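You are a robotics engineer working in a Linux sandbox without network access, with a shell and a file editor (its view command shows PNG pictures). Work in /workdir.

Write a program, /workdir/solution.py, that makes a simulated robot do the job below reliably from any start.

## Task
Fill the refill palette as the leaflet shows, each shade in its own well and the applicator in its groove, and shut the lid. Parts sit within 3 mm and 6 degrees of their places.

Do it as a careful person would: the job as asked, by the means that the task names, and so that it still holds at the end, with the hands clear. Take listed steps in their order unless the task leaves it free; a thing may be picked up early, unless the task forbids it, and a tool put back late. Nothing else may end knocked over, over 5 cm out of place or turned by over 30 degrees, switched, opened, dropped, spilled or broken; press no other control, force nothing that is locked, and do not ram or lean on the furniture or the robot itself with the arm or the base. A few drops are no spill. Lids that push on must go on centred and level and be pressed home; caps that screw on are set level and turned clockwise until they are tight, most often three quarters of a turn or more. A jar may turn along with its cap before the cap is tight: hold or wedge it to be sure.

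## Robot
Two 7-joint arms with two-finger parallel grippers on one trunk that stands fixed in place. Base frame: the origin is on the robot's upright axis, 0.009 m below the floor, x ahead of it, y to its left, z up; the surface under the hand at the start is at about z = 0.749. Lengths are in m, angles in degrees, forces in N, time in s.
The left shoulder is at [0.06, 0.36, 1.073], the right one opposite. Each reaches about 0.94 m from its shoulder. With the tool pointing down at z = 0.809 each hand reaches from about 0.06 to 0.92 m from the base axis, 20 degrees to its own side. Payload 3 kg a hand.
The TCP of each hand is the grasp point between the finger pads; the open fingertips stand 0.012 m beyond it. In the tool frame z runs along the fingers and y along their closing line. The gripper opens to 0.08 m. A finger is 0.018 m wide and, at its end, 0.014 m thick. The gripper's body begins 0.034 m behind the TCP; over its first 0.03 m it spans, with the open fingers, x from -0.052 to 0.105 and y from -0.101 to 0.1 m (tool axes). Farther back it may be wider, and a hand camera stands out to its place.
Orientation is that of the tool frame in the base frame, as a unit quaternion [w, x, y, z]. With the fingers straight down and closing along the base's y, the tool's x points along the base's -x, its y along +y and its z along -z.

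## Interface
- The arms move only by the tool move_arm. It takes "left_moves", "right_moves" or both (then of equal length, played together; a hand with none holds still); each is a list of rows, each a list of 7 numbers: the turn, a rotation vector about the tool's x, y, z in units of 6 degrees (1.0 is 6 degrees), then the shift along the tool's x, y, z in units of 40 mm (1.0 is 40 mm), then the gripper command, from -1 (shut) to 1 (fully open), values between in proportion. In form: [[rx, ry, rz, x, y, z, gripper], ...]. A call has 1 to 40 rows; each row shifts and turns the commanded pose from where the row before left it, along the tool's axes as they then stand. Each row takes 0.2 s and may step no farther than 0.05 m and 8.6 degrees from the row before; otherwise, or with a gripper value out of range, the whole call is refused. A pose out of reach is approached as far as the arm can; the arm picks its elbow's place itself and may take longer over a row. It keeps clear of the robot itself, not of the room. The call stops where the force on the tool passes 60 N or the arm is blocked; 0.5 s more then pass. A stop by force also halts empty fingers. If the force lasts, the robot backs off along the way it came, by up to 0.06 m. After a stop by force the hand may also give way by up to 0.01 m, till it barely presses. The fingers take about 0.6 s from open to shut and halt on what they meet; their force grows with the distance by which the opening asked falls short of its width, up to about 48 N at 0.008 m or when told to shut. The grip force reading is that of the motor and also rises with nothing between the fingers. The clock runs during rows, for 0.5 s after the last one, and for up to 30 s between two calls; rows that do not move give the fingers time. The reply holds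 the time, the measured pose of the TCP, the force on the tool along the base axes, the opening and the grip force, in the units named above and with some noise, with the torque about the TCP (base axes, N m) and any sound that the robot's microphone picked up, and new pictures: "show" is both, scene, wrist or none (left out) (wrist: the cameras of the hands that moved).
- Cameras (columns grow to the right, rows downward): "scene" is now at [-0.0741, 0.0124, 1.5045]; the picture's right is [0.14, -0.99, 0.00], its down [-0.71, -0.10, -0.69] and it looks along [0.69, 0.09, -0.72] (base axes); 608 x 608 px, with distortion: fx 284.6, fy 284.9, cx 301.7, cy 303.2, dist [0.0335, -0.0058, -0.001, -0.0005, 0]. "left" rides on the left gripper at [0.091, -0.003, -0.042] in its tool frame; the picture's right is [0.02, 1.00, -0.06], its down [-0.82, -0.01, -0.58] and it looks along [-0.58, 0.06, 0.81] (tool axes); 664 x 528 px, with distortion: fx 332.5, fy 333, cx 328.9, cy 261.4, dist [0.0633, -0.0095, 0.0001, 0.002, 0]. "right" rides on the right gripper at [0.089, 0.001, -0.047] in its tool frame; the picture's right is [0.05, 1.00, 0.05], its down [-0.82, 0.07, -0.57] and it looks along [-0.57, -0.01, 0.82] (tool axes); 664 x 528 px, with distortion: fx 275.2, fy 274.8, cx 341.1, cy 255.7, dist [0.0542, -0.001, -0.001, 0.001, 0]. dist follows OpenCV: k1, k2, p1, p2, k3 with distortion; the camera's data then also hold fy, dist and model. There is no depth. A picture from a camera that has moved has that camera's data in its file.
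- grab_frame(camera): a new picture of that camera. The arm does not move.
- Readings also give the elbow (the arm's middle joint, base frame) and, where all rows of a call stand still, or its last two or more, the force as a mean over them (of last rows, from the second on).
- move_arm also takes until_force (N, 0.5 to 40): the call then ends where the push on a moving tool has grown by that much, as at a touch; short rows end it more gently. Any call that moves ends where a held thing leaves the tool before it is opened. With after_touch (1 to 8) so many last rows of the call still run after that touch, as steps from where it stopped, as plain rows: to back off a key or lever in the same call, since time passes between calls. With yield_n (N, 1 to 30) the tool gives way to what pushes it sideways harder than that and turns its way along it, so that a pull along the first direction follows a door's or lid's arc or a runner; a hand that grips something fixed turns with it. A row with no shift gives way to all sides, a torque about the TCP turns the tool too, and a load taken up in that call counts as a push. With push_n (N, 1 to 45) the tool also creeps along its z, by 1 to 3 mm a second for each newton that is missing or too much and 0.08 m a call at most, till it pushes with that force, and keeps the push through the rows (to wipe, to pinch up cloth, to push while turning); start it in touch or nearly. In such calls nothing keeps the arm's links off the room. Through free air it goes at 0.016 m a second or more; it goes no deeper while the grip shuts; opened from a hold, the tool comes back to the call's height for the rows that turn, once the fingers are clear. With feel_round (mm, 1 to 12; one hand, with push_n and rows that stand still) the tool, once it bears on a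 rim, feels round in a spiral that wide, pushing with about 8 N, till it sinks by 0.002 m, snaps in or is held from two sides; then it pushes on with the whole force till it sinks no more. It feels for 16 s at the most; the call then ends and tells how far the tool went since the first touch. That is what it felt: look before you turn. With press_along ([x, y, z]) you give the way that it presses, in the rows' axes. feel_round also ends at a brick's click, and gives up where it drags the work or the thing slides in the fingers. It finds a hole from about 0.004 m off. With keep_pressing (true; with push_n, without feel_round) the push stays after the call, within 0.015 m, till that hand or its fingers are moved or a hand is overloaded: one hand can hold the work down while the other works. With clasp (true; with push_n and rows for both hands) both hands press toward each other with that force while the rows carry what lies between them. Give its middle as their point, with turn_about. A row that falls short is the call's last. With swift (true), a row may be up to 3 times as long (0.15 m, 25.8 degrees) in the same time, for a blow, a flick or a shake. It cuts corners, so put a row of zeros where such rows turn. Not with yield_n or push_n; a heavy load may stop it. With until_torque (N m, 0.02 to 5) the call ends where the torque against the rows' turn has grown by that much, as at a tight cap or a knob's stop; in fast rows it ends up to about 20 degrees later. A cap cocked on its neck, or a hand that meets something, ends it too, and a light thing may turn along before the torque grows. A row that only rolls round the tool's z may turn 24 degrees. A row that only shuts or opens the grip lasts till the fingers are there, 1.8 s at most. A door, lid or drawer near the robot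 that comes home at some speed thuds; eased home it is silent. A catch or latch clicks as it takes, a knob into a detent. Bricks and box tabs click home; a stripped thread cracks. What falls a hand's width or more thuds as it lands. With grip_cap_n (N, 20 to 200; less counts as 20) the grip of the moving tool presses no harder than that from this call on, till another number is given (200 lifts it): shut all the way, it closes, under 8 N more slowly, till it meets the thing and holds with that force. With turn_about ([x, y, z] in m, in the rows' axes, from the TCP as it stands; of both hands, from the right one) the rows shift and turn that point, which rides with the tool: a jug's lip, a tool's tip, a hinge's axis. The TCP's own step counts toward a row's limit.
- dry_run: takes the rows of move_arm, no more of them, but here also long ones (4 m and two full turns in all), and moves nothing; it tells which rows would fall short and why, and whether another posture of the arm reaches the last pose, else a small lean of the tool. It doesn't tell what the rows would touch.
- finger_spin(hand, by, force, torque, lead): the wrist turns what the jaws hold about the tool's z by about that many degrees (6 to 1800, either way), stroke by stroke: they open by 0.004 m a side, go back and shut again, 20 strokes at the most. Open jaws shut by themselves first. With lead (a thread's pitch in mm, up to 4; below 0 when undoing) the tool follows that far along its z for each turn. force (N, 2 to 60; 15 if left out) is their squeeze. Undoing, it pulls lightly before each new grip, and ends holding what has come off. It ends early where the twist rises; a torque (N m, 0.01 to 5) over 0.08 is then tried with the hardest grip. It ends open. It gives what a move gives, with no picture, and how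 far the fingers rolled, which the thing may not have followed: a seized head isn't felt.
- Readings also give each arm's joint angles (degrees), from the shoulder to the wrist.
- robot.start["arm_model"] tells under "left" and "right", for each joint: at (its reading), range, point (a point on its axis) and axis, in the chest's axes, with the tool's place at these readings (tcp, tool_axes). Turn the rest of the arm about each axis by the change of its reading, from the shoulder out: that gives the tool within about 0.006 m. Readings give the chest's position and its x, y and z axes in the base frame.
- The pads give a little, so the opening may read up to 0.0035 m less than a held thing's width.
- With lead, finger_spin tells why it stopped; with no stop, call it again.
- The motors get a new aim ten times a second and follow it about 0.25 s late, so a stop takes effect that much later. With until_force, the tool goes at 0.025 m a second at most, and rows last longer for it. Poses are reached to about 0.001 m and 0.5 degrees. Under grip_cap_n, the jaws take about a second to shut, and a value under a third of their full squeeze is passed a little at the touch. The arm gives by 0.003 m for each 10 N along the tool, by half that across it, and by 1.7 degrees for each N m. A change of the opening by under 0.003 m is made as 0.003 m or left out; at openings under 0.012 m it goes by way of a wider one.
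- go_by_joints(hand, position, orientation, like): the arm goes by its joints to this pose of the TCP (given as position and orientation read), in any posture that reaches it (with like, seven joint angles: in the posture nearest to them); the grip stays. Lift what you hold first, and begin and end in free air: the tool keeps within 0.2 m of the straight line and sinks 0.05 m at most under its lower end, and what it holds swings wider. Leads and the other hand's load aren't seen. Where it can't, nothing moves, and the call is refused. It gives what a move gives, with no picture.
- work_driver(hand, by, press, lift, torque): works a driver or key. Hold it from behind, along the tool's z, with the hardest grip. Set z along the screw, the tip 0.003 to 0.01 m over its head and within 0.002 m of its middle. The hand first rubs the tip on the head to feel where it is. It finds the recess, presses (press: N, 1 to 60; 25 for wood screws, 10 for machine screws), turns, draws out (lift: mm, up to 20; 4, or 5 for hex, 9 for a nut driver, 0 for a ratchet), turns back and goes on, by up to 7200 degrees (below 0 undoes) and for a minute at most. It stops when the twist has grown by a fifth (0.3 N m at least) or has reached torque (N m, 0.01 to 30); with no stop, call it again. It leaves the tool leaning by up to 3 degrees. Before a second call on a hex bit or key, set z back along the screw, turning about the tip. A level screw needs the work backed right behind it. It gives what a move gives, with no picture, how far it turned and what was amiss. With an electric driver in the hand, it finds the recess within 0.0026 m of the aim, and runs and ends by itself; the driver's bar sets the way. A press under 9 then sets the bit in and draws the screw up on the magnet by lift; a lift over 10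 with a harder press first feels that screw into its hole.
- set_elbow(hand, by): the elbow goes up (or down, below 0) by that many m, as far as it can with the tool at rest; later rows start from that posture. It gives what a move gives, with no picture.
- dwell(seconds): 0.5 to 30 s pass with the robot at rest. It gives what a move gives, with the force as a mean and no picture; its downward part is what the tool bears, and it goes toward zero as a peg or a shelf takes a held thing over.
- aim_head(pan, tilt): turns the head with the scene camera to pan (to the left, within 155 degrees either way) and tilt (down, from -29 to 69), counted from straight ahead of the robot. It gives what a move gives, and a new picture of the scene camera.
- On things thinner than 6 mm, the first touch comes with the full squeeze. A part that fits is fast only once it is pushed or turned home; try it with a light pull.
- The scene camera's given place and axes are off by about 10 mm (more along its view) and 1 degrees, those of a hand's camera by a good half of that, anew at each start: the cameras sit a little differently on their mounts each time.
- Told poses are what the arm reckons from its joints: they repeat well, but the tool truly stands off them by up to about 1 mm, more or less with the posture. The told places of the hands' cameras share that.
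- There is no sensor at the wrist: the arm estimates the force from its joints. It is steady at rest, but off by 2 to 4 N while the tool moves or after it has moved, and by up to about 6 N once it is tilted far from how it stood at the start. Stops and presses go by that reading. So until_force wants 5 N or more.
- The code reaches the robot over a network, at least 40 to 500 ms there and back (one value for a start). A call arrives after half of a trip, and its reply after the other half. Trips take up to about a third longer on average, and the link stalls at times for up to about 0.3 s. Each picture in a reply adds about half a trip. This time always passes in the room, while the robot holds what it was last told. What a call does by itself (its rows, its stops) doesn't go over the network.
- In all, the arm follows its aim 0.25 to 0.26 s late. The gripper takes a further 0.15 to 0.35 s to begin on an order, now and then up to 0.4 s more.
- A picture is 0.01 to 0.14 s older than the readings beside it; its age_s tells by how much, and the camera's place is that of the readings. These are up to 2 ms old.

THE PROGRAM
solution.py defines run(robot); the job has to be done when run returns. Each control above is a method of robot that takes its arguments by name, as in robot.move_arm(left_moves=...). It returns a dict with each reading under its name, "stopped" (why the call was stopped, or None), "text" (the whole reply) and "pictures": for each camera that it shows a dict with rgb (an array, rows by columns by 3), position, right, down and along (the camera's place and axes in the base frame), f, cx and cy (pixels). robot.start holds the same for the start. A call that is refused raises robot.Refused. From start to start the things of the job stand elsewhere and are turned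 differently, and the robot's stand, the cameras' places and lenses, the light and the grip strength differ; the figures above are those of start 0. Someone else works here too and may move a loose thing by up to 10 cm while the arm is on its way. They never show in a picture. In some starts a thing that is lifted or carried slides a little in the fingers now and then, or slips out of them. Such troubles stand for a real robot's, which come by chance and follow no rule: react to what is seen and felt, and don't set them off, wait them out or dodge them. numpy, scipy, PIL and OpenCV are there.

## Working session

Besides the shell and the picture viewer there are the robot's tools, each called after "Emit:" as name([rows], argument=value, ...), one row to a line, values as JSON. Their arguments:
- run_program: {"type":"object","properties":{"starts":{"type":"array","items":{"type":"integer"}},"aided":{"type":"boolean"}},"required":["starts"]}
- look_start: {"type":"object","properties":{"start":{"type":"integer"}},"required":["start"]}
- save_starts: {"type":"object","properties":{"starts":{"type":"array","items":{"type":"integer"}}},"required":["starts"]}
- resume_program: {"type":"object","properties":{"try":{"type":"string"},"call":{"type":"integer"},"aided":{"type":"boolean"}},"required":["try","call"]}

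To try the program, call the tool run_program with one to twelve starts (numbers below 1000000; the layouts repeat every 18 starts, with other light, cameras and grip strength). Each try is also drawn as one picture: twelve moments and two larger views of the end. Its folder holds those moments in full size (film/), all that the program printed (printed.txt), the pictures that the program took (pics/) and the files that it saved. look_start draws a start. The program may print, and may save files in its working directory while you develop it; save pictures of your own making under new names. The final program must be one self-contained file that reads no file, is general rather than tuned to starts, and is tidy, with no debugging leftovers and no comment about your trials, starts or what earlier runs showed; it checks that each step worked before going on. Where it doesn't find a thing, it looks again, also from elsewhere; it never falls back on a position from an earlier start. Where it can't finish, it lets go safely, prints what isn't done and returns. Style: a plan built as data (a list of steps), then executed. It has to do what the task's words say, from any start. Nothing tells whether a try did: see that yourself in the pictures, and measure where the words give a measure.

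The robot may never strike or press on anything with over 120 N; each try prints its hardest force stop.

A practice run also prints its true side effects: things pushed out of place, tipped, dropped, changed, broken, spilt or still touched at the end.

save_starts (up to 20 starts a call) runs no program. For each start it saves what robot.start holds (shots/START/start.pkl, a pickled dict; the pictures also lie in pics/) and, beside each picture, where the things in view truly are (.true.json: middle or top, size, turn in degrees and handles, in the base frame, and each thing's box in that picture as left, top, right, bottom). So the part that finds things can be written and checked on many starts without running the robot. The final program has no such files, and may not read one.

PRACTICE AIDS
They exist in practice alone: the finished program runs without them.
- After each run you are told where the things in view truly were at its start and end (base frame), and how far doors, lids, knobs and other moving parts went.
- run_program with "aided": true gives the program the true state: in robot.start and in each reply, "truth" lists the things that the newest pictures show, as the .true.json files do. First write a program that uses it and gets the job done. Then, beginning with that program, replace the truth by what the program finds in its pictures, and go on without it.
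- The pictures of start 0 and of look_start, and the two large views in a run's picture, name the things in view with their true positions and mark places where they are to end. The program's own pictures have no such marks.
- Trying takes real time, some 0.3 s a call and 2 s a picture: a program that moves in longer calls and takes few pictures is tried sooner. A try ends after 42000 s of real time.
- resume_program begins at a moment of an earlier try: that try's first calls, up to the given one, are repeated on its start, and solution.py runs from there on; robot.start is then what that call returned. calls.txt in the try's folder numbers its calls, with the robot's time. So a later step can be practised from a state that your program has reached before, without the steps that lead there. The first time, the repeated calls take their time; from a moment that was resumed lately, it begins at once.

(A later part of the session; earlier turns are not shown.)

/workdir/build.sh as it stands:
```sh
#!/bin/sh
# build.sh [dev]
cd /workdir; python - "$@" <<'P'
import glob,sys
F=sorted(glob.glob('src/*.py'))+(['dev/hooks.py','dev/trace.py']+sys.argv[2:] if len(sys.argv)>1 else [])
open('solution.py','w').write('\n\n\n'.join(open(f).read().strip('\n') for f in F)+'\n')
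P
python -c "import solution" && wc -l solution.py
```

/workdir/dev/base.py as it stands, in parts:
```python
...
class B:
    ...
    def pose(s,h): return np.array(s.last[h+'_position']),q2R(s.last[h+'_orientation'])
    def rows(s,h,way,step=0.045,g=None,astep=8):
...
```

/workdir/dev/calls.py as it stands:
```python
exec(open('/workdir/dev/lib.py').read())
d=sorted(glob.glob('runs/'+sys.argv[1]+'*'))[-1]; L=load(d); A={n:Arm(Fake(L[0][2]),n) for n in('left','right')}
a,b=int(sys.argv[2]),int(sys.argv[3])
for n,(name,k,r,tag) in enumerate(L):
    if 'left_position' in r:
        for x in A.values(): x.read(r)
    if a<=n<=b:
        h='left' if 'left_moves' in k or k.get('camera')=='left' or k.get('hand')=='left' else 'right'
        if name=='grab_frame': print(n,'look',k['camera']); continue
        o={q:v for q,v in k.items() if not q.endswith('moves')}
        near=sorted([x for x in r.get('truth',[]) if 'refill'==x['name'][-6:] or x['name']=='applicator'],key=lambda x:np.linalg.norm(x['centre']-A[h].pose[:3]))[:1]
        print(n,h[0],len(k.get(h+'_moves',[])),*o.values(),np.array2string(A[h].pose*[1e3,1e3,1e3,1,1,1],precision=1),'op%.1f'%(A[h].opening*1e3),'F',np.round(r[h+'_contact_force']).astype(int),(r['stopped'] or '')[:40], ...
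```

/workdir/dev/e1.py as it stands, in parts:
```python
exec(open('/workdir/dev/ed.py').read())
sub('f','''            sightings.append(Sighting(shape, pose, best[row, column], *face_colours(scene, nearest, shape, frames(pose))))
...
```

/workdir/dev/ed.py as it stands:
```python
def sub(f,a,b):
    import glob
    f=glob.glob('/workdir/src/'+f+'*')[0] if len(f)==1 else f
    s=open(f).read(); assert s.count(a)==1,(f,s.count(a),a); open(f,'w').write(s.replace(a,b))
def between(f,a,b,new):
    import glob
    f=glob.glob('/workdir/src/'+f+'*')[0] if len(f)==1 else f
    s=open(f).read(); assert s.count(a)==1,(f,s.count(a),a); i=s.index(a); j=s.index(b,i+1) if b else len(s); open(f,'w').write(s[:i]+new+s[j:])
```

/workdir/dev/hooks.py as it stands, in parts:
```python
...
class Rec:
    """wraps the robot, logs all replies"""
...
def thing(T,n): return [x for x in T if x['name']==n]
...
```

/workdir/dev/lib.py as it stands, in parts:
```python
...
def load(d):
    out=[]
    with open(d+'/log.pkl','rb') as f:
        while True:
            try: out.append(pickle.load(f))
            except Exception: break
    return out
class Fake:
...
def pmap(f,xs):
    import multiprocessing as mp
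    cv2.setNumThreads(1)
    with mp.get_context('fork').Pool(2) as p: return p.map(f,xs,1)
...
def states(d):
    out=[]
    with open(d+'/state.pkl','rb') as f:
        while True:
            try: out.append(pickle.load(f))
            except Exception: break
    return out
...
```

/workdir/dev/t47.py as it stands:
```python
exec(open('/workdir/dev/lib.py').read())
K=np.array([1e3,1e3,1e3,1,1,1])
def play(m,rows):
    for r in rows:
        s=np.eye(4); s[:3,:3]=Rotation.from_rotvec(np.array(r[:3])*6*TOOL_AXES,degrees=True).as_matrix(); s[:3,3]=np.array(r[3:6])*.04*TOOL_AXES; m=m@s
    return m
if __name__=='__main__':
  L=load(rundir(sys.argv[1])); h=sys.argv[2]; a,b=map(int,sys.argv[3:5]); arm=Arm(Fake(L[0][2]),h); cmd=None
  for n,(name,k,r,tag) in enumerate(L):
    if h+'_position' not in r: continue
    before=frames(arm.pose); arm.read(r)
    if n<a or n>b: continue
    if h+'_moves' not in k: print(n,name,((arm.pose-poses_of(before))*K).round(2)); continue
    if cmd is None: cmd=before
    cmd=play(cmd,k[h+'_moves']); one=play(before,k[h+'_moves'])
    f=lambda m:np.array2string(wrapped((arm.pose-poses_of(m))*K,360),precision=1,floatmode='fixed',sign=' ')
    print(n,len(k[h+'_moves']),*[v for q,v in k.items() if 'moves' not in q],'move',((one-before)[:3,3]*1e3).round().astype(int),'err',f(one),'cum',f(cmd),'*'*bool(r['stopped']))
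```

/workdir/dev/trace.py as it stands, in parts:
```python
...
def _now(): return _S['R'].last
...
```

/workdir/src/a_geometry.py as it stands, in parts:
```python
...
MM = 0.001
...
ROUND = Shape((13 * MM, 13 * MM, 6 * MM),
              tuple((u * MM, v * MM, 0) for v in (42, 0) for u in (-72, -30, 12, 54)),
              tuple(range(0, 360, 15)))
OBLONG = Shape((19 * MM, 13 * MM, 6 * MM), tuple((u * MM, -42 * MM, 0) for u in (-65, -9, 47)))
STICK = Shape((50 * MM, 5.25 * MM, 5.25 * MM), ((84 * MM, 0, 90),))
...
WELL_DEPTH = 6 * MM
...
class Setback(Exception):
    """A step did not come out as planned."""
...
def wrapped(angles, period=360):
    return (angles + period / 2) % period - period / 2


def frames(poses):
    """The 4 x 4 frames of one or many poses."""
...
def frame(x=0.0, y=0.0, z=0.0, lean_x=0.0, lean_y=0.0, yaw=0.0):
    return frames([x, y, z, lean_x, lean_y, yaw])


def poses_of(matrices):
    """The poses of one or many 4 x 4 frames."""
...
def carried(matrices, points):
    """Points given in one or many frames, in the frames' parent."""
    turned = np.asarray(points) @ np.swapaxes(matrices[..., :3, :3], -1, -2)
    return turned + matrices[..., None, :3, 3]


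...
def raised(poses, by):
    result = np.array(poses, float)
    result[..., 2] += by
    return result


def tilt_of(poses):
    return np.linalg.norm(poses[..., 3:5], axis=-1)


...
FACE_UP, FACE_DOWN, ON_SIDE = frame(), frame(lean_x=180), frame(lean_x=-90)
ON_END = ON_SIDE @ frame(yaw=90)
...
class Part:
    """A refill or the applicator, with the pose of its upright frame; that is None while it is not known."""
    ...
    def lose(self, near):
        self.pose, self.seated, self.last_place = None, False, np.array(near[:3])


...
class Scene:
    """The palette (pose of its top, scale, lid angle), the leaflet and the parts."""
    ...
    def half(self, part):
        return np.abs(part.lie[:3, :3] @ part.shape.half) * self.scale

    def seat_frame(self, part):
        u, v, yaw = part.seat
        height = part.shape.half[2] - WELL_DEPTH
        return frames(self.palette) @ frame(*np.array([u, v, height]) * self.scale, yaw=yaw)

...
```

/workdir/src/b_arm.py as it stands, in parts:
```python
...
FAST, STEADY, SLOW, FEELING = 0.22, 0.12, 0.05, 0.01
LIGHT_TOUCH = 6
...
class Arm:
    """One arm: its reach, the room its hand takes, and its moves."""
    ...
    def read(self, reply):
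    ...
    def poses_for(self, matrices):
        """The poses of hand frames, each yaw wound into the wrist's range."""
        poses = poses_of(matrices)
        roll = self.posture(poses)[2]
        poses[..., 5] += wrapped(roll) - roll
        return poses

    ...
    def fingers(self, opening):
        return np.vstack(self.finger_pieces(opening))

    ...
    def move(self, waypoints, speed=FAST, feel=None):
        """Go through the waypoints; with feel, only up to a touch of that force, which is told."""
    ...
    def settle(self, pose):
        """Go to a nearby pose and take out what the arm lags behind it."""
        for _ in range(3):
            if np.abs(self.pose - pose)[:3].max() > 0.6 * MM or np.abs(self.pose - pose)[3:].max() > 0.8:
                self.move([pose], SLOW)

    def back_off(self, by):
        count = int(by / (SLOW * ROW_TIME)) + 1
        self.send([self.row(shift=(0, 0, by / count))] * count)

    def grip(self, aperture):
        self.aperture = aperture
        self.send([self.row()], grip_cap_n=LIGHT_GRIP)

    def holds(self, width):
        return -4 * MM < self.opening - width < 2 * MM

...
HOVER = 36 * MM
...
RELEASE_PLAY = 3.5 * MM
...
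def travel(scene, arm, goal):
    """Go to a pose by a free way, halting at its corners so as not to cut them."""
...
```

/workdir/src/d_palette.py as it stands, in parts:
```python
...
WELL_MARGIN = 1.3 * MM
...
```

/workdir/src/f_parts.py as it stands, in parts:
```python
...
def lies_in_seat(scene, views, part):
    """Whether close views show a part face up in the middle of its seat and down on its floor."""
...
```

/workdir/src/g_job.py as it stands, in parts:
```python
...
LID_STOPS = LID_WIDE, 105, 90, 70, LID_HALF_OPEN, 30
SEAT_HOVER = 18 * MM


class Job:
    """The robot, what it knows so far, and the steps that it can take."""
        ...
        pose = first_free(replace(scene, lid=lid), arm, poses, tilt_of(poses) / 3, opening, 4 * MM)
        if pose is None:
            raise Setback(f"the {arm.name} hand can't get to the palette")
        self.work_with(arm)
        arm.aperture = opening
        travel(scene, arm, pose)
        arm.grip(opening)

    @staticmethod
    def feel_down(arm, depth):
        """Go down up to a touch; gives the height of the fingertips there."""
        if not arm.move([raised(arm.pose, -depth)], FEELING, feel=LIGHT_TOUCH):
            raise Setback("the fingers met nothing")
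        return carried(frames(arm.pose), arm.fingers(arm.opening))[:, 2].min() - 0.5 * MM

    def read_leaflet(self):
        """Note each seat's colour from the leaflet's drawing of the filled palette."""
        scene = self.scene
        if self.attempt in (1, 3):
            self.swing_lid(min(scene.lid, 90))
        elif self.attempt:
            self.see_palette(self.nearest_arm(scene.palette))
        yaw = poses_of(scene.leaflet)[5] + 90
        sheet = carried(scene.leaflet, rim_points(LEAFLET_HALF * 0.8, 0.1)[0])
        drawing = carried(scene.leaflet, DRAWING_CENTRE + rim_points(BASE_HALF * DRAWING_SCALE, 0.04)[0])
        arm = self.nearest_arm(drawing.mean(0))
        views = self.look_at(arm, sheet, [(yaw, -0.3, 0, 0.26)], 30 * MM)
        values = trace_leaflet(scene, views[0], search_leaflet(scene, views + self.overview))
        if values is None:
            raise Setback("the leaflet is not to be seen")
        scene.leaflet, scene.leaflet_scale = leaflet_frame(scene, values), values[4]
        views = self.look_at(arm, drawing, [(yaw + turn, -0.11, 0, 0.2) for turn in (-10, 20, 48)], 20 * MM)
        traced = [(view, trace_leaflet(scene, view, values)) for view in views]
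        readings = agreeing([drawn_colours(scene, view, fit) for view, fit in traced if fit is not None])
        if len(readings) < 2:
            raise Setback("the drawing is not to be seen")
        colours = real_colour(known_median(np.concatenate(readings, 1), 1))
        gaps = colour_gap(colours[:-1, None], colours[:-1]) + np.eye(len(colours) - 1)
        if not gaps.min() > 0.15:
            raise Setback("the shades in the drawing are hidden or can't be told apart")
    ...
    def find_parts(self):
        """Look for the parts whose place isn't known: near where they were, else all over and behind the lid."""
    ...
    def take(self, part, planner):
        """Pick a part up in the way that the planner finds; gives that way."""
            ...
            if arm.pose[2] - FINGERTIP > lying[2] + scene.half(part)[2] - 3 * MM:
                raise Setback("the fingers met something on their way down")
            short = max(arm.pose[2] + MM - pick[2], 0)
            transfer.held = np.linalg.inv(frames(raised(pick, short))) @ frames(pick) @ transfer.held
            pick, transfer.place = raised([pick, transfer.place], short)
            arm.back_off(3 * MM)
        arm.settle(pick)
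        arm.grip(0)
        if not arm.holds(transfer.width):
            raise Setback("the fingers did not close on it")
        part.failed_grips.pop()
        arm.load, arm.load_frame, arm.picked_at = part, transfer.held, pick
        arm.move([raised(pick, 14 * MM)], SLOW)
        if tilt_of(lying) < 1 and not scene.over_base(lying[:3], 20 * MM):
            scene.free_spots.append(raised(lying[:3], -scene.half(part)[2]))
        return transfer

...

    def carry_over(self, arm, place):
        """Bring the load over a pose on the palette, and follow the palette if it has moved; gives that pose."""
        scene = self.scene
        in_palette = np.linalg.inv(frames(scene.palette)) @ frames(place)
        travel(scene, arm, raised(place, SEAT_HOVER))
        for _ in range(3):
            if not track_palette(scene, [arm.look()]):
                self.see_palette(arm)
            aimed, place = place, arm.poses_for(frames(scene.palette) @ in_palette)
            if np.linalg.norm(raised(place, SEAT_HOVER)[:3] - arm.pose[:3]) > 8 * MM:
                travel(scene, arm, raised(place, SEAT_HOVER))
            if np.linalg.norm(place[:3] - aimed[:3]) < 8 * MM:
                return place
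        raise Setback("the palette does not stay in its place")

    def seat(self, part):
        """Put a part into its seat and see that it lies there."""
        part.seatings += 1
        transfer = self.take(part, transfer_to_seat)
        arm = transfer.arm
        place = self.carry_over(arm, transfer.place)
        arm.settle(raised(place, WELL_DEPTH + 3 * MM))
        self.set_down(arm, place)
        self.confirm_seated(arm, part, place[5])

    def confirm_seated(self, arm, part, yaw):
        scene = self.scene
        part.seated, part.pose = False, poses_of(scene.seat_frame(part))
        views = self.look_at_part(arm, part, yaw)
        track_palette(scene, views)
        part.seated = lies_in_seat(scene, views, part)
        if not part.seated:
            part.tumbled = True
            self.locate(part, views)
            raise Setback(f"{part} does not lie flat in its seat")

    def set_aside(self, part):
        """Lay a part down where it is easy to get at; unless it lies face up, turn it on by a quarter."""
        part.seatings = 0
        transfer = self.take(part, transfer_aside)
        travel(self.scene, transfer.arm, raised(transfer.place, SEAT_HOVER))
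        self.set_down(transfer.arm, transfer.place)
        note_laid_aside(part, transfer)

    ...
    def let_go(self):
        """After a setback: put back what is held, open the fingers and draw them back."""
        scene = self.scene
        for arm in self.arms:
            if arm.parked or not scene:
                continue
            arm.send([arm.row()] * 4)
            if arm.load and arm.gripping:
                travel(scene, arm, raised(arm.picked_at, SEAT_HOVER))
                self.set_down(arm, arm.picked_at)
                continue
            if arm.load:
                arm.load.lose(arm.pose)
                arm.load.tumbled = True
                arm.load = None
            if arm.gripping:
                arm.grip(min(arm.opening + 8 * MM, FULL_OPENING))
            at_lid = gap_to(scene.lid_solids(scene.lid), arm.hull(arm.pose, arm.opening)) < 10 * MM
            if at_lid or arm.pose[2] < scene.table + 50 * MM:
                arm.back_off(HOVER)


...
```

```bash
cd /workdir && cat > dev/t48.py <<'E'
exec(open('/workdir/dev/t47.py').read().split("if __name__")[0])
G=(1,.5,.35,.2,.1)
def one(d):
  L=load(d); out=[]
  for h in 'left','right':
    arm=Arm(Fake(L[0][2]),h); aim={g:arm.pose.copy() for g in G}
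    for n,(name,k,r,tag) in enumerate(L):
        if h+'_position' not in r or name=='grab_frame': continue
        arm.read(r)
        if h+'_moves' not in k:
            if k.get('hand')==h: aim={g:arm.pose.copy() for g in G}
            continue
        es=[]; moved=np.abs(np.array(k[h+'_moves'])[:,:6]).sum()>0
        for g in G:
            miss=wrapped(poses_of(play(frames(aim[g]),k[h+'_moves']))-arm.pose); es.append(miss*K)
            if r['stopped'] or np.abs(miss*K)[:3].max()>2.5 or np.abs(miss[3:]).max()>1.5: miss*=0
            aim[g]=arm.pose+miss*(1-g*moved)
        if moved and not r['stopped']: out.append(np.c_[es,[['until_force' in k and tag[:4]=='seat' and k[h+'_moves'][0][6]==-1,len(k[h+'_moves'])]]*len(G)])
  return out
ds=[d for p in('025','029','031','035') for d in sorted(glob.glob('runs/%s*'%p)) if os.path.exists(d+'/state.pkl')]
E=np.array(sum(pmap(one,ds),[])); ok=np.abs(E[:,0,:3]).max(1)<3; print(len(E),(~ok).sum())
for nm,m in('setdown',E[:,0,6]>0),('1row',E[:,0,7]==1),('long',E[:,0,7]>5):
    m=m&ok; print(nm,m.sum()); print(np.hstack([np.sqrt((E[m][...,:6]**2).mean(0)),np.percentile(np.linalg.norm(E[m][...,:2],axis=-1),[50,90,99],axis=0).T]).round(2)); print(E[m][:,3,:6].mean(0).round(2))
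E
python dev/t48.py
```

```text
4858 38
setdown 177
[[0.36 0.41 0.62 0.2  0.18 0.2  0.43 0.83 1.13]
 [0.32 0.35 0.61 0.17 0.16 0.18 0.39 0.72 0.86]
 [0.32 0.34 0.62 0.17 0.16 0.17 0.4  0.71 0.85]
 [0.34 0.35 0.64 0.16 0.16 0.17 0.42 0.74 0.9 ]
 [0.41 0.44 0.7  0.17 0.17 0.17 0.49 0.9  1.37]]
[-0.1   0.01 -0.3  -0.01  0.01  0.01]
1row 1104
[[0.44 0.48 0.51 0.2  0.2  0.2  0.55 0.96 1.36]
 [0.39 0.4  0.44 0.18 0.17 0.17 0.46 0.83 1.3 ]
 [0.39 0.41 0.45 0.17 0.17 0.16 0.45 0.86 1.35]
 [0.41 0.46 0.46 0.17 0.17 0.16 0.48 0.91 1.51]
 [0.47 0.56 0.54 0.17 0.17 0.16 0.56 1.11 1.84]]
[-0.04  0.    0.02 -0.    0.02 -0.  ]
long 1752
[[0.62 0.66 0.7  0.21 0.2  0.24 0.7  1.39 2.33]
 [0.5  0.59 0.59 0.18 0.17 0.21 0.59 1.18 1.93]
 [0.49 0.59 0.58 0.18 0.17 0.2  0.59 1.17 1.95]
 [0.5  0.63 0.59 0.17 0.16 0.19 0.61 1.25 2.  ]
 [0.54 0.69 0.64 0.18 0.17 0.19 0.68 1.36 2.18]]
[ 0.03 -0.02 -0.05  0.    0.01 -0.  ]
```

```bash
cd /workdir && python - <<'E'
import pickle,base64,zlib
s,st=pickle.load(open('data/s154.pkl','rb'))
open('dev/x3.py','w').write('''
import base64,zlib
_st=_pk.loads(zlib.decompress(base64.b64decode(%r)))
def revive(robot):
    robot.start['pictures']={c:robot.grab_frame(camera=c)['pictures'][c] for c in('left','right')}
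    robot=_S['R']=Rec(robot); job=Job(robot); st=_st
    job.scene=Scene(**{k:v for k,v in st['scene'].items() if k in Scene.__dataclass_fields__})
    job.scene.parts=[Part(shape=sh,**{k:v for k,v in p.items() if k in Part.__dataclass_fields__}) for p,sh in zip(st['parts'],[ROUND]*8+[OBLONG]*3+[STICK])]
    for p in job.scene.parts: p.lie=[l for l in(FACE_UP,FACE_DOWN,ON_SIDE,ON_END) if np.allclose(l,p.lie)][0]
    for a,d in zip(job.arms,st['arms']): vars(a).update(d)
    return job
def app():
    a=thing(_now(),'applicator'); p=thing(_now(),'refill palette'); return (a[0]['tilt'],a[0]['foot_top_z'][1],p[0]['centre'][:2]) if a and p else None
''' % base64.b64encode(zlib.compress(pickle.dumps(s))))
open('dev/x4.py','w').write('''
def run(robot):
    job=revive(robot); sc=job.scene; part=sc.parts[-1]
    for off in 1.2,-1.2,1.8,-1.8,2.5,-2.5,3.3,-3.3:
      try:
        t=job.take(part,transfer_to_seat); arm=t.arm; place=job.carry_over(arm,t.place); good=place.copy()
        place[:3]+=frames(sc.palette)[:3,0]*off*MM
        arm.settle(raised(place,9*MM)); 
        tch=arm.move([place],FEELING,feel=LIGHT_TOUCH); e=(arm.pose-good)[:3]@frames(sc.palette)[:3,:3]*1e3; F=arm.reply[arm.name+'_contact_force']
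        arm.grip(arm.opening+4.5*MM); a0=app(); arm.load=None; part.lose(arm.pose); arm.move([raised(arm.pose,HOVER)],SLOW); arm.grip(0)
        print(off,tch,e.round(1),np.round(F),a0,app(),end=' | ')
        over=arm.poses_for(frames(sc.palette)@frame(.084*sc.scale,0,.03,yaw=90)); arm.settle(over)
        h=job.feel_down(arm,25*MM)-sc.palette[2]; a1=app(); arm.back_off(30*MM); print('%.1f'%(h*1e3),a1,app())
        part.pose=poses_of(sc.seat_frame(part))
        for k in range(4):
            try: job.set_aside(part); break
            except Setback as s: print('  ',s,'%.1f'%(arm.opening*1e3),app()); job.let_go(); part.pose=poses_of(sc.seat_frame(part)); part.failed_grips=[]
      except Setback as s: print(s); job.let_go(); job.find_parts()
''')
E
./build.sh dev dev/x3.py dev/x4.py
```

```text
2053 solution.py
```

Emit:
resume_program(try="035_start154", call=408, aided=true)

```text
start 154: the program crashed; ended at 1039 s after 123 calls; force stops 0; side effects: none; picture: runs/036_start154/film.png
truly, at the start (base frame, m): refill palette middle [0.644, -0.031, 0.754], turned -70.0 degrees; eyeshadow refill middle [0.572, -0.232, 0.758], turned 5.0 degrees; eyeshadow refill middle [0.564, 0.179, 0.76], turned -89.0 degrees; eyeshadow refill middle [0.687, 0.146, 0.76], turned -168.0 degrees; eyeshadow refill middle [0.651, 0.256, 0.76], turned 160.0 degrees; eyeshadow refill middle [0.642, -0.278, 0.76], turned 123.0 degrees; eyeshadow refill middle [0.638, -0.21, 0.76], turned 42.0 degrees; eyeshadow refill middle [0.774, -0.26, 0.76], turned -162.0 degrees; eyeshadow refill middle [0.74, 0.148, 0.76], turned 161.0 degrees; highlighter refill middle [0.789, -0.138, 0.754], turned 176.0 degrees; blush refill middle [0.559, 0.104, 0.754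], turned -137.0 degrees; bronzer refill middle [0.604, 0.275, 0.76], turned -168.0 degrees; applicator middle [0.759, -0.3, 0.759], turned -159.0 degrees; shade board middle [0.669, 0.21, 0.751], turned -106.0 degrees; refill palette lid middle [0.763, 0.012, 0.797], turned to 140.0 degrees (shut 0.0, open 140.0); shade board middle [0.706, -0.247, 0.751], turned -83.0 degrees
truly, at the end (base frame, m): refill palette middle [0.641, -0.016, 0.754], turned -70.0 degrees; eyeshadow refill middle [0.655, 0.063, 0.76], turned 18.0 degrees; eyeshadow refill middle [0.669, 0.026, 0.76], turned -78.0 degrees; eyeshadow refill middle [0.682, -0.013, 0.76], turned 176.0 degrees; eyeshadow refill middle [0.696, -0.051, 0.76], turned 161.0 degrees; eyeshadow refill middle [0.617, 0.05, 0.76], turned 121.0 degrees; eyeshadow refill middle [0.631, 0.012, 0.76], turned 42.0 degrees; eyeshadow refill middle [0.644, -0.026, 0.76], turned -126.0 degrees; eyeshadow refill middle [0.658, -0.064, 0.76], turned -170.0 degrees; highlighter refill middle [0.581, 0.03, 0.76], turned 110.0 degrees; blush refill middle [0.599, -0.021, 0.76], turned -70.0 degrees; bronzer refill middle [0.618, -0.072, 0.76], turned 110.0 degrees; applicator middle [0.669, -0.091, 0.759], turned -159.0 degrees; refill palette lid middle [0.759, 0.027, 0.797], turned to 140.0 degrees (shut 0.0, open 140.0); shade board middle [0.706, -0.247, 0.751], turned -83.0 degrees; palette leaflet middle [0.959, 0.012, 0.881], turned -86.0 degrees
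truly, parts that move: refill palette lid turns from 0 (shut) to 140 (open) degrees: 140 at the start, 140 to 140 on the way, 140 at the end
1.2 False [1.  0.7 2.9] [ 0. -0.  5.] (37, 0.771, [0.645, -0.032]) (48, 0.768, [0.645, -0.032]) | 8.7 (49, 0.768, [0.645, -0.032]) (49, 0.768, [0.645, -0.032])
-1.2 False [-0.9  0.1 -0.2] [-1. -0. -1.] (90, 0.764, [0.645, -0.031]) (90, 0.764, [0.645, -0.031]) | 4.1 (90, 0.764, [0.645, -0.031]) (90, 0.764, [0.645, -0.031])
   the fingers met something on their way down 22.9 (90, 0.764, [0.645, -0.031])
   the fingers did not close on it 0.0 (90, 0.764, [0.641, -0.016])
   there is no room to take it 79.9 (90, 0.764, [0.641, -0.016])
   the fingers met something on their way down 15.2 (90, 0.764, [0.641, -0.016])
there is no room to take it
Traceback (most recent call last):
  File "solution.py", line 2041, in run
    t=job.take(part,transfer_to_seat); arm=t.arm; place=job.carry_over(arm,t.place); good=place.copy()
  File "solution.py", line 2010, in _t
    t=_take(s,p,pl); say('took',t.arm,t.cost,t.pick[3:],(t.arm.opening-t.width)*1e3); return t
  File "solution.py", line 1633, in take
    raise Setback("there is no room to take it")
<run_path>.Setback: there is no room to take it

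During handling of the above exception, another exception occurred:

Traceback (most recent call last):
  File "solution.py", line 2053, in run
    except Setback as s: print(s); job.let_go(); job.find_parts()
                                                 ~~~~~~~~~~~~~~^^
  File "solution.py", line 1608, in find_parts
    area = np.min(spots, 0) - 0.16, np.max(spots, 0) + 0.16
           ~~~~~~^^^^^^^^^^
ValueError: zero-size array to reduction operation minimum which has no identity
```

```bash
cd /workdir && cat > dev/t49.py <<'E'
exec(open('/workdir/dev/t47.py').read().split("if __name__")[0])
def one(d):
    L=load(d); S=states(d); rows=[]; A={n:Arm(Fake(L[0][2]),n) for n in('left','right')}
    for i,s in enumerate(S[:-1]):
        if not s['step'].startswith('seat '): continue
        feels=[n for n in range(s['n']+1,S[i+1]['n']+1) if 'until_force' in L[n][1]]
        if len(feels)<2: continue
        n=feels[1]; h='left' if 'left_moves' in L[n][1] else 'right'; arm=A[h]
        r0=[x[2] for x in L[:n] if 'left_position' in x[2]][-1]; arm.read(r0); goal=poses_of(play(frames(arm.pose),L[n][1][h+'_moves'])); arm.read(L[n][2])
        tips=(carried(frames(arm.pose),arm.fingers(arm.opening))[:,2].min()-s['scene']['palette'][2])*1e3
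        rows.append(((arm.pose-goal)[2]*1e3,d[5:8]+'_'+d[14:],s['step'][5:8],h[0],int(tilt_of(goal)),'*'*bool(L[n][2]['stopped']),round(tips,1),round(L[n][2][h+'_contact_force'][2]-r0[h+'_contact_force'][2]),'FAIL'*(S[i+1]['step']=='let go')))
    return rows
ds=[d for p in('021','022','023','025','029','031','035') for d in sorted(glob.glob('runs/%s*'%p)) if os.path.exists(d+'/state.pkl')]
R=sorted(sum(pmap(one,ds),[])); z=np.array([r[0] for r in R]); print(len(z),np.histogram(z,np.arange(-1.5,5,.5))[0])
for r in R:
    if r[0]>1.35 or r[-1]: print('%.1f'%r[0],*r[1:],end=' | ')
E
python dev/t49.py
```

```text
343 [  0  15  99 121  52  26   8   9   3   4   2   3]
0.1 021_33 obl r 0  0.8 -1 FAIL | 1.4 022_27 eye l 0 * 2.1 2  | 1.4 021_26 eye r 0  2.0 3  | 1.4 021_26 obl l 9  2.2 1  | 1.4 031_116 eye r 0 * 2.1 2  | 1.4 035_154 eye r 0 * 2.1 0  | 1.4 025_108 obl l 20  2.1 3 FAIL | 1.4 031_111 eye l 0  2.1 2  | 1.5 021_28 app r 0 * 2.2 2  | 1.5 031_115 eye r 0 * 2.2 1  | 1.5 031_110 eye l 0  5.9 -1  | 1.7 021_34 eye r 0  2.4 2  | 1.7 031_113 eye l 0  2.4 1  | 1.8 025_109 eye r 0  2.5 3  | 1.9 031_124 obl l 0  2.4 3  | 1.9 021_26 obl r 0  2.6 4  | 1.9 021_33 eye l 0  2.7 4  | 2.1 031_117 obl l 0  2.9 5  | 2.2 022_19 eye l 0 * 2.9 0  | 2.2 035_154 obl r 10 * 3.0 1  | 2.3 023_24 app r 10  3.0 4  | 2.4 025_106 eye r 0 * 3.1 0  | 2.4 031_120 eye r 28 * 3.0 1  | 2.4 035_154 eye r 0  3.2 4  | 2.4 035_154 obl l 0  3.2 1  | 2.5 023_24 eye l 20 * 3.3 1  | 2.5 031_115 obl l 0 * 3.1 1  | 2.8 022_34 obl l 0 * 3.4 -1  | 2.8 035_154 eye r 0 * 3.6 0  | 3.0 031_116 obl r 0 * 3.8 1  | 3.1 023_24 obl l 0 * 3.9 1  | 3.2 023_20 obl l 0 * 6.3 2  | 3.3 031_120 obl l 0 * 4.1 1  | 3.8 031_115 obl r 0 * 4.6 0  | 4.0 021_31 eye l 28 * 4.8 0  | 4.1 025_108 obl r 0 * 4.8 0  | 4.2 023_34 obl l 0 * 4.9 0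  | 4.2 021_33 obl l 0 * 4.8 -1  | 6.1 031_120 app r 0 * 6.9 0  | 
```

```bash
cd /workdir && cut -c1-130 runs/036_start154/trace.txt | tail -24; python dev/calls.py 036_start154 84 103 | cut -c1-120
```

```text
  6 measure [ 759.4 -300.    11.7    0.     0.   111. ] 1.00 up [ 0.4 -0.   0.4  0.   0. ]
  9 shift applicator 0.52 0.93 0.38
  15 took right 4.59 [  0.   0. 111.] -0.58
  17 track True 0.84 [ 0.2 -0.4 -0.6 -0.9]
  26 touch  [ 0.  -0.1 15.9]
! 33 measure [ 672.9 -108.6   12.3    0.     0.    19.8] 0.98 up [ -0.1  -0.6  -0.9  -0.2 -49. ]
  36 shift applicator 0.90 0.62 0.20
  39 took right 13.41 [11.3  4.1 19.8] -2.08
  41 touch  [0.3 0.6 3.3]
! 50 measure [ 567.4 -233.3   11.7    1.8   -3.3   29.2] 0.91 up [ -0.6  -1.3   1.4 -67.8 -89.3]
  53 shift applicator 0.14 1.00 0.04
  56 took right 3.90 [ 1.8 -3.3 29.2] -0.58
  58 track True 0.93 [-0.6 -0.4 -0.6 -0.7]
  67 touch  [ 0.6  0.5 12.3]
! 74 measure [ 672.4 -107.2   11.7    0.     0.    19.6] 0.99 up [  0.4  -1.2   0.4  88.6 -90. ]
  77 shift applicator 1.05 1.00 0.12
  78 touch  [-0.3  0.2  2.1]
! 86 measure [ 672.5 -107.2   12.1    0.     0.    19.6] 0.99 up [ -0.5  -1.2   0.8  88.6 -90. ]
  89 shift applicator 0.96 0.74 0.36
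! 101 measure [668.8 -91.9  11.6   0.    0.   19.9] 0.98 up [ -0.2  -0.9   0.4  88.9 -90. ]
! 108 measure [668.8 -92.2  11.9   0.    0.   20. ] 0.99 up [ -0.2  -1.2   0.6  89.  -90. ]
  111 shift applicator 0.67 0.93 0.24
  112 touch  [1.  0.3 2.1]
! 120 measure [668.6 -92.1  12.1   0.    0.   20. ] 0.98 up [ -0.4  -1.1   0.8  89.  -90. ]
84 look right
85 r 8 [ 713.3 -107.7  859.9   -0.3    0.    49.8] op79.5 F [-2  0  0]  ([673, -106, 759], 90) 
86 look right
87 r 1 20 [ 713.2 -107.9  859.6   -0.3    0.    49.5] op22.6 F [-2  0  0]  ([673, -106, 759], 90) 
88 r 6 [ 691.7 -103.4  810.8   11.3    3.9   19.3] op22.6 F [1 0 0]  ([673, -106, 759], 90) 
89 look right
90 r 10 6 [ 691.  -102.5  774.9   11.2    3.9   19.6] op22.2 F [-1  1  4]  ([673, -106, 759], 90) 
91 r 1 [ 691.  -102.5  774.9   11.2    3.9   19.6] op22.2 F [-1  0  4]  ([673, -106, 759], 90) 
92 r 1 [ 691.1 -102.8  775.    11.8    3.9   19.5] op21.8 F [-1  3  4]  ([673, -106, 759], 90) 
93 r 1 20 [ 691.  -104.5  773.4   11.8    4.1   19.5] op0.0 F [ 1 -2  1]  ([669, -92, 759], 90) 
94 r 4 [ 691.  -104.   773.4   11.6    4.1   19.6] op0.0 F [ 1 -2  0]  ([669, -91, 759], 90) 
95 r 4 [ 693.6 -111.1  807.7   11.6    4.1   19.6] op0.0 F [ 0  0 -1]  ([669, -91, 759], 90) 
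96 r 2 [ 659.1 -109.3  840.2    0.    -0.1   19.3] op79.9 F [ 0  1 -1]  ([669, -91, 759], 90) 
97 look right
98 r 4 [704.8 -75.  858.6  -0.1   0.2 -10.4] op79.9 F [-1  0  0]  ([696, -51, 760], 0) 
99 look right
100 r 8 [ 712.  -107.5  859.     0.    -0.1   49.5] op79.9 F [-1  0 -2]  ([669, -91, 759], 90) 
101 look right
102 r 4 [ 712.3 -107.9  858.9    0.    -0.1   49.2] op79.9 F [ 0  0 -2]  ([669, -91, 759], 90) 
103 r 4 [ 658.3 -110.   840.2    0.2   -0.3   19. ] op79.9 F [0 0 0]  ([669, -91, 759], 90) 
```

```bash
cd /workdir && python - <<'E'
exec(open('dev/ed.py').read())
sub('g','''SEAT_HOVER = 18 * MM
''','''SEAT_HOVER = 18 * MM
NUDGES = np.array([(0, 0, 0), (0, -1, 0), (0, 1, 0), (-1, 0, 0), (1, 0, 0), (0, 0, 0)]) * WELL_MARGIN
''')
sub('g','''            if np.linalg.norm(place[:3] - aimed[:3]) < 8 * MM:
                return place
        raise Setback("the palette does not stay in its place")
''','''            change = np.linalg.norm(place[:3] - aimed[:3])
            if change < 8 * MM:
                return (place + aimed) / 2 if change < 2 * MM else place
        raise Setback("the palette does not stay in its place")

    @staticmethod
    def feel_into_seat(arm, place):
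        """Lower the load; while it stops short on the rim, try again a little to each side. Gives the last pose."""
        for nudge in carried(frame(yaw=place[5]), NUDGES):
            pose = place + np.append(nudge, [0, 0, 0])
            arm.settle(raised(pose, WELL_DEPTH + 3 * MM))
            arm.move([pose], FEELING, feel=LIGHT_TOUCH)
            if arm.pose[2] - pose[2] < 1.3 * MM:
                break
        return pose

    def handle_feels_flat(self, arm):
        """Touch the applicator with the shut fingers: on an edge, its square handle stands higher than on a face."""
        height = self.feel_down(arm, HOVER + 2 * WELL_DEPTH) - self.scene.palette[2]
        arm.back_off(HOVER)
        return height < (2 * STICK.half[2] - WELL_DEPTH) * self.scene.scale + 2.6 * MM
''')
sub('g','''        place = self.carry_over(arm, transfer.place)
        arm.settle(raised(place, WELL_DEPTH + 3 * MM))
        self.set_down(arm, place)
        self.confirm_seated(arm, part, place[5])

    def confirm_seated(self, arm, part, yaw):
''','''        place = self.feel_into_seat(arm, self.carry_over(arm, transfer.place))
        self.release(arm, place)
        self.confirm_seated(arm, part, place[5], part.shape is not STICK or self.handle_feels_flat(arm))

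    def confirm_seated(self, arm, part, yaw, feels_flat=True):
''')
sub('g','''        part.seated = lies_in_seat(scene, views, part)
''','''        part.seated = feels_flat and lies_in_seat(scene, views, part)
''')
between('g','''    @staticmethod
    def set_down(arm, pose):''','''    def carry_over(''','''    @staticmethod
    def release(arm, pose):
        """Let go of the load at a pose, rise, and feel that it doesn't cling to a finger."""
        part = arm.load
        for again in range(4):
            if again:
                arm.move([raised(pose, again * MM)], FEELING, feel=LIGHT_TOUCH)
            arm.grip(arm.opening + RELEASE_PLAY + (1 + 3 * again) * MM)
            arm.load = None
            part.lose(arm.pose)
            arm.move([raised(arm.pose, HOVER)], SLOW)
            arm.grip(0)
            if not arm.gripping:
                return
            arm.load = part
        raise Setback("it clings to a finger")

    def set_down(self, arm, pose):
        """Carry the load to a pose, lower it up to a touch, and let go."""
        travel(self.scene, arm, raised(pose, SEAT_HOVER))
        arm.move([pose], FEELING, feel=LIGHT_TOUCH)
        self.release(arm, pose)

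''')
sub('g','''        travel(self.scene, transfer.arm, raised(transfer.place, SEAT_HOVER))
''','')
sub('g','''                travel(scene, arm, raised(arm.picked_at, SEAT_HOVER))
''','')
E
cat dev/ed.py; grep -n "def carry_over" -B8 -A3 src/g_job.py
python - <<'E'
open('/workdir/dev/x4.py','w').write('''
def run(robot):
    job=revive(robot); sc=job.scene; part=sc.parts[-1]
    t=job.take(part,transfer_to_seat); arm=t.arm
    for off in 0,1.2,-1.2,1.8,-1.8,2.5,-2.5,3.3,2:
        place=job.carry_over(arm,arm.poses_for(sc.seat_frame(part)@np.linalg.inv(first)@frames(t.place)) if off else t.place); good=place.copy()
        if not off: first=sc.seat_frame(part); t.place=place.copy()
        place[:3]+=frames(sc.palette)[:3,0]*off*MM; n=job.robot.n
        p=job.feel_into_seat(arm,place)
        print(off,job.robot.n-n,((arm.pose-good)[:3]@frames(sc.palette)[:3,:3]*1e3).round(1),app())
    job.release(arm,p); print(job.handle_feels_flat(arm),app())
''')
E
./build.sh dev dev/x3.py dev/x4.py
```

```text
def sub(f,a,b):
    import glob
    f=glob.glob('/workdir/src/'+f+'*')[0] if len(f)==1 else f
    s=open(f).read(); assert s.count(a)==1,(f,s.count(a),a); open(f,'w').write(s.replace(a,b))
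def between(f,a,b,new):
    import glob
    f=glob.glob('/workdir/src/'+f+'*')[0] if len(f)==1 else f
    s=open(f).read(); assert s.count(a)==1,(f,s.count(a),a); i=s.index(a); j=s.index(b,i+1) if b else len(s); open(f,'w').write(s[:i]+new+s[j:])
272-        raise Setback("it clings to a finger")
273-
274-    def set_down(self, arm, pose):
275-        """Carry the load to a pose, lower it up to a touch, and let go."""
276-        travel(self.scene, arm, raised(pose, SEAT_HOVER))
277-        arm.move([pose], FEELING, feel=LIGHT_TOUCH)
278-        self.release(arm, pose)
279-
280:    def carry_over(self, arm, place):
281-        """Bring the load over a pose on the palette, and follow the palette if it has moved; gives that pose."""
282-        scene = self.scene
283-        in_palette = np.linalg.inv(frames(scene.palette)) @ frames(place)
2069 solution.py
```

Emit:
resume_program(try="035_start154", call=408, aided=true)

```text
start 154: the program crashed; ended at 780 s after 20 calls; force stops 0; side effects: none; picture: runs/037_start154/film.png
truly, at the start (base frame, m): refill palette middle [0.644, -0.031, 0.754], turned -70.0 degrees; eyeshadow refill middle [0.572, -0.232, 0.758], turned 5.0 degrees; eyeshadow refill middle [0.564, 0.179, 0.76], turned -89.0 degrees; eyeshadow refill middle [0.687, 0.146, 0.76], turned -168.0 degrees; eyeshadow refill middle [0.651, 0.256, 0.76], turned 160.0 degrees; eyeshadow refill middle [0.642, -0.278, 0.76], turned 123.0 degrees; eyeshadow refill middle [0.638, -0.21, 0.76], turned 42.0 degrees; eyeshadow refill middle [0.774, -0.26, 0.76], turned -162.0 degrees; eyeshadow refill middle [0.74, 0.148, 0.76], turned 161.0 degrees; highlighter refill middle [0.789, -0.138, 0.754], turned 176.0 degrees; blush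 refill middle [0.559, 0.104, 0.754], turned -137.0 degrees; bronzer refill middle [0.604, 0.275, 0.76], turned -168.0 degrees; applicator middle [0.759, -0.3, 0.759], turned -159.0 degrees; shade board middle [0.669, 0.21, 0.751], turned -106.0 degrees; refill palette lid middle [0.763, 0.012, 0.797], turned to 140.0 degrees (shut 0.0, open 140.0); shade board middle [0.706, -0.247, 0.751], turned -83.0 degrees
truly, at the end (base frame, m): refill palette middle [0.645, -0.032, 0.754], turned -70.0 degrees; eyeshadow refill middle [0.66, 0.047, 0.76], turned 17.0 degrees; eyeshadow refill middle [0.674, 0.009, 0.76], turned -83.0 degrees; eyeshadow refill middle [0.687, -0.029, 0.76], turned -179.0 degrees; eyeshadow refill middle [0.701, -0.067, 0.76], turned 165.0 degrees; eyeshadow refill middle [0.622, 0.033, 0.76], turned 128.0 degrees; eyeshadow refill middle [0.636, -0.004, 0.76], turned 46.0 degrees; eyeshadow refill middle [0.649, -0.042, 0.76], turned -127.0 degrees; eyeshadow refill middle [0.663, -0.081, 0.76], turned -170.0 degrees; highlighter refill middle [0.586, 0.013, 0.76], turned 110.0 degrees; blush refill middle [0.604, -0.038, 0.76], turned -70.0 degrees; bronzer refill middle [0.623, -0.088, 0.76], turned 110.0 degrees; applicator middle [0.72, -0.213, 0.759], turned 143.0 degrees; shade board middle [0.706, -0.247, 0.751], turned -83.0 degrees; refill palette lid middle [0.764, 0.01, 0.797], turned to 140.0 degrees (shut 0.0, open 140.0); palette leaflet middle [0.959, 0.012, 0.881], turned -86.0 degrees
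truly, parts that move: refill palette lid turns from 0 (shut) to 140 (open) degrees: 140 at the start, 140 to 140 on the way, 140 at the end
Traceback (most recent call last):
  File "solution.py", line 2064, in run
    place=job.carry_over(arm,arm.poses_for(sc.seat_frame(part)@np.linalg.inv(first)@frames(t.place)) if off else t.place); good=place.copy()
  File "solution.py", line 1691, in carry_over
    travel(scene, arm, raised(place, SEAT_HOVER))
    ~~~~~~^^^^^^^^^^^^^^^^^^^^^^^^^^^^^^^^^^^^^^^
  File "solution.py", line 521, in travel
    arm.move([waypoint], STEADY if low else FAST)
    ~~~~~~~~^^^^^^^^^^^^^^^^^^^^^^^^^^^^^^^^^^^^^
  File "solution.py", line 2037, in _m
    r=_move(s,w,speed,feel)
  File "solution.py", line 411, in move
    if self.send(rows[first:first + 40], **options):
       ~~~~~~~~~^^^^^^^^^^^^^^^^^^^^^^^^^^^^^^^^^^^
  File "solution.py", line 400, in send
    raise Setback(reason.split(";")[0])
<run_path>.Setback: stopped in row 9 (right hand): the held thing left the tool
```

```bash
cd /workdir && python - <<'E'
open('/workdir/dev/x4.py','w').write('''
def run(robot):
    job=revive(robot); sc=job.scene; part=sc.parts[-1]; offs=[0,1.2,-1.2,1.8,-1.8,2.5,-2.5,3.3,2]
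    for k in range(4):
      try:
        t=job.take(part,transfer_to_seat); arm=t.arm; rel=np.linalg.inv(sc.seat_frame(part))@frames(t.place)
        while offs:
            off=offs.pop(0); place=job.carry_over(arm,arm.poses_for(sc.seat_frame(part)@rel)); good=place.copy()
            place[:3]+=frames(sc.palette)[:3,0]*off*MM; n=job.robot.n
            p=job.feel_into_seat(arm,place)
            print(off,job.robot.n-n,((arm.pose-good)[:3]@frames(sc.palette)[:3,:3]*1e3).round(1),app())
        job.release(arm,p); print(job.handle_feels_flat(arm),app()); return
      except Setback as s: print(s); job.let_go(); job.find_parts()
''')
E
./build.sh dev dev/x3.py dev/x4.py
```

```text
2071 solution.py
```

Emit:
resume_program(try="035_start154", call=408, aided=true)

```text
start 154: the program ran to its end; ended at 909 s after 124 calls; force stops 0; side effects: none; picture: runs/038_start154/film.png
truly, at the start (base frame, m): refill palette middle [0.644, -0.031, 0.754], turned -70.0 degrees; eyeshadow refill middle [0.572, -0.232, 0.758], turned 5.0 degrees; eyeshadow refill middle [0.564, 0.179, 0.76], turned -89.0 degrees; eyeshadow refill middle [0.687, 0.146, 0.76], turned -168.0 degrees; eyeshadow refill middle [0.651, 0.256, 0.76], turned 160.0 degrees; eyeshadow refill middle [0.642, -0.278, 0.76], turned 123.0 degrees; eyeshadow refill middle [0.638, -0.21, 0.76], turned 42.0 degrees; eyeshadow refill middle [0.774, -0.26, 0.76], turned -162.0 degrees; eyeshadow refill middle [0.74, 0.148, 0.76], turned 161.0 degrees; highlighter refill middle [0.789, -0.138, 0.754], turned 176.0 degrees; blush refill middle [0.559, 0.104, 0.754], turned -137.0 degrees; bronzer refill middle [0.604, 0.275, 0.76], turned -168.0 degrees; applicator middle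 [0.759, -0.3, 0.759], turned -159.0 degrees; shade board middle [0.669, 0.21, 0.751], turned -106.0 degrees; refill palette lid middle [0.763, 0.012, 0.797], turned to 140.0 degrees (shut 0.0, open 140.0); shade board middle [0.706, -0.247, 0.751], turned -83.0 degrees
truly, at the end (base frame, m): refill palette middle [0.645, -0.033, 0.754], turned -70.0 degrees; eyeshadow refill middle [0.66, 0.047, 0.76], turned 17.0 degrees; eyeshadow refill middle [0.674, 0.008, 0.76], turned -83.0 degrees; eyeshadow refill middle [0.687, -0.03, 0.76], turned -179.0 degrees; eyeshadow refill middle [0.701, -0.068, 0.76], turned 165.0 degrees; eyeshadow refill middle [0.622, 0.033, 0.76], turned 128.0 degrees; eyeshadow refill middle [0.636, -0.005, 0.76], turned 46.0 degrees; eyeshadow refill middle [0.649, -0.043, 0.76], turned -127.0 degrees; eyeshadow refill middle [0.663, -0.081, 0.76], turned -170.0 degrees; highlighter refill middle [0.587, 0.012, 0.76], turned 110.0 degrees; blush refill middle [0.605, -0.039, 0.76], turned -70.0 degrees; bronzer refill middle [0.623, -0.089, 0.76], turned 110.0 degrees; applicator middle [0.673, -0.109, 0.759], turned 110.0 degrees; refill palette lid middle [0.764, 0.01, 0.797], turned to 140.0 degrees (shut 0.0, open 140.0); shade board middle [0.706, -0.247, 0.751], turned -83.0 degrees; palette leaflet middle [0.959, 0.012, 0.881], turned -86.0 degrees
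truly, parts that move: refill palette lid turns from 0 (shut) to 140 (open) degrees: 140 at the start, 140 to 140 on the way, 140 at the end
0 3 [-0.2  0.6  0.3] (0, 0.767, [0.645, -0.032])
1.2 9 [-0.1  0.7  0.4] (0, 0.767, [0.645, -0.032])
-1.2 4 [-0.5  0.3  0.1] (0, 0.767, [0.645, -0.032])
1.8 10 [ 0.2 -0.2  0.2] (0, 0.767, [0.645, -0.033])
-1.8 5 [-0.5 -0.1  0.7] (0, 0.768, [0.645, -0.033])
2.5 17 [2.3 0.3 3.1] (0, 0.77, [0.645, -0.033])
-2.5 7 [-0.8 -0.3  0.5] (0, 0.768, [0.645, -0.033])
3.3 19 [2.6 1.1 3.2] (0, 0.77, [0.645, -0.033])
2 11 [0.2 0.1 0.2] (0, 0.767, [0.645, -0.033])
True (0, 0.764, [0.645, -0.033])
```

```bash
cd /workdir && python - <<'E'
exec(open('dev/ed.py').read())
sub('g','''        if not arm.holds(transfer.width):
            raise Setback("the fingers did not close on it")
''','''        by_its_edges = part.shape is STICK and arm.holds(transfer.width * np.sqrt(2))
        if not (arm.holds(transfer.width) or by_its_edges):
            raise Setback("the fingers did not close on it")
''')
E
./build.sh dev
```

```text
2044 solution.py
```

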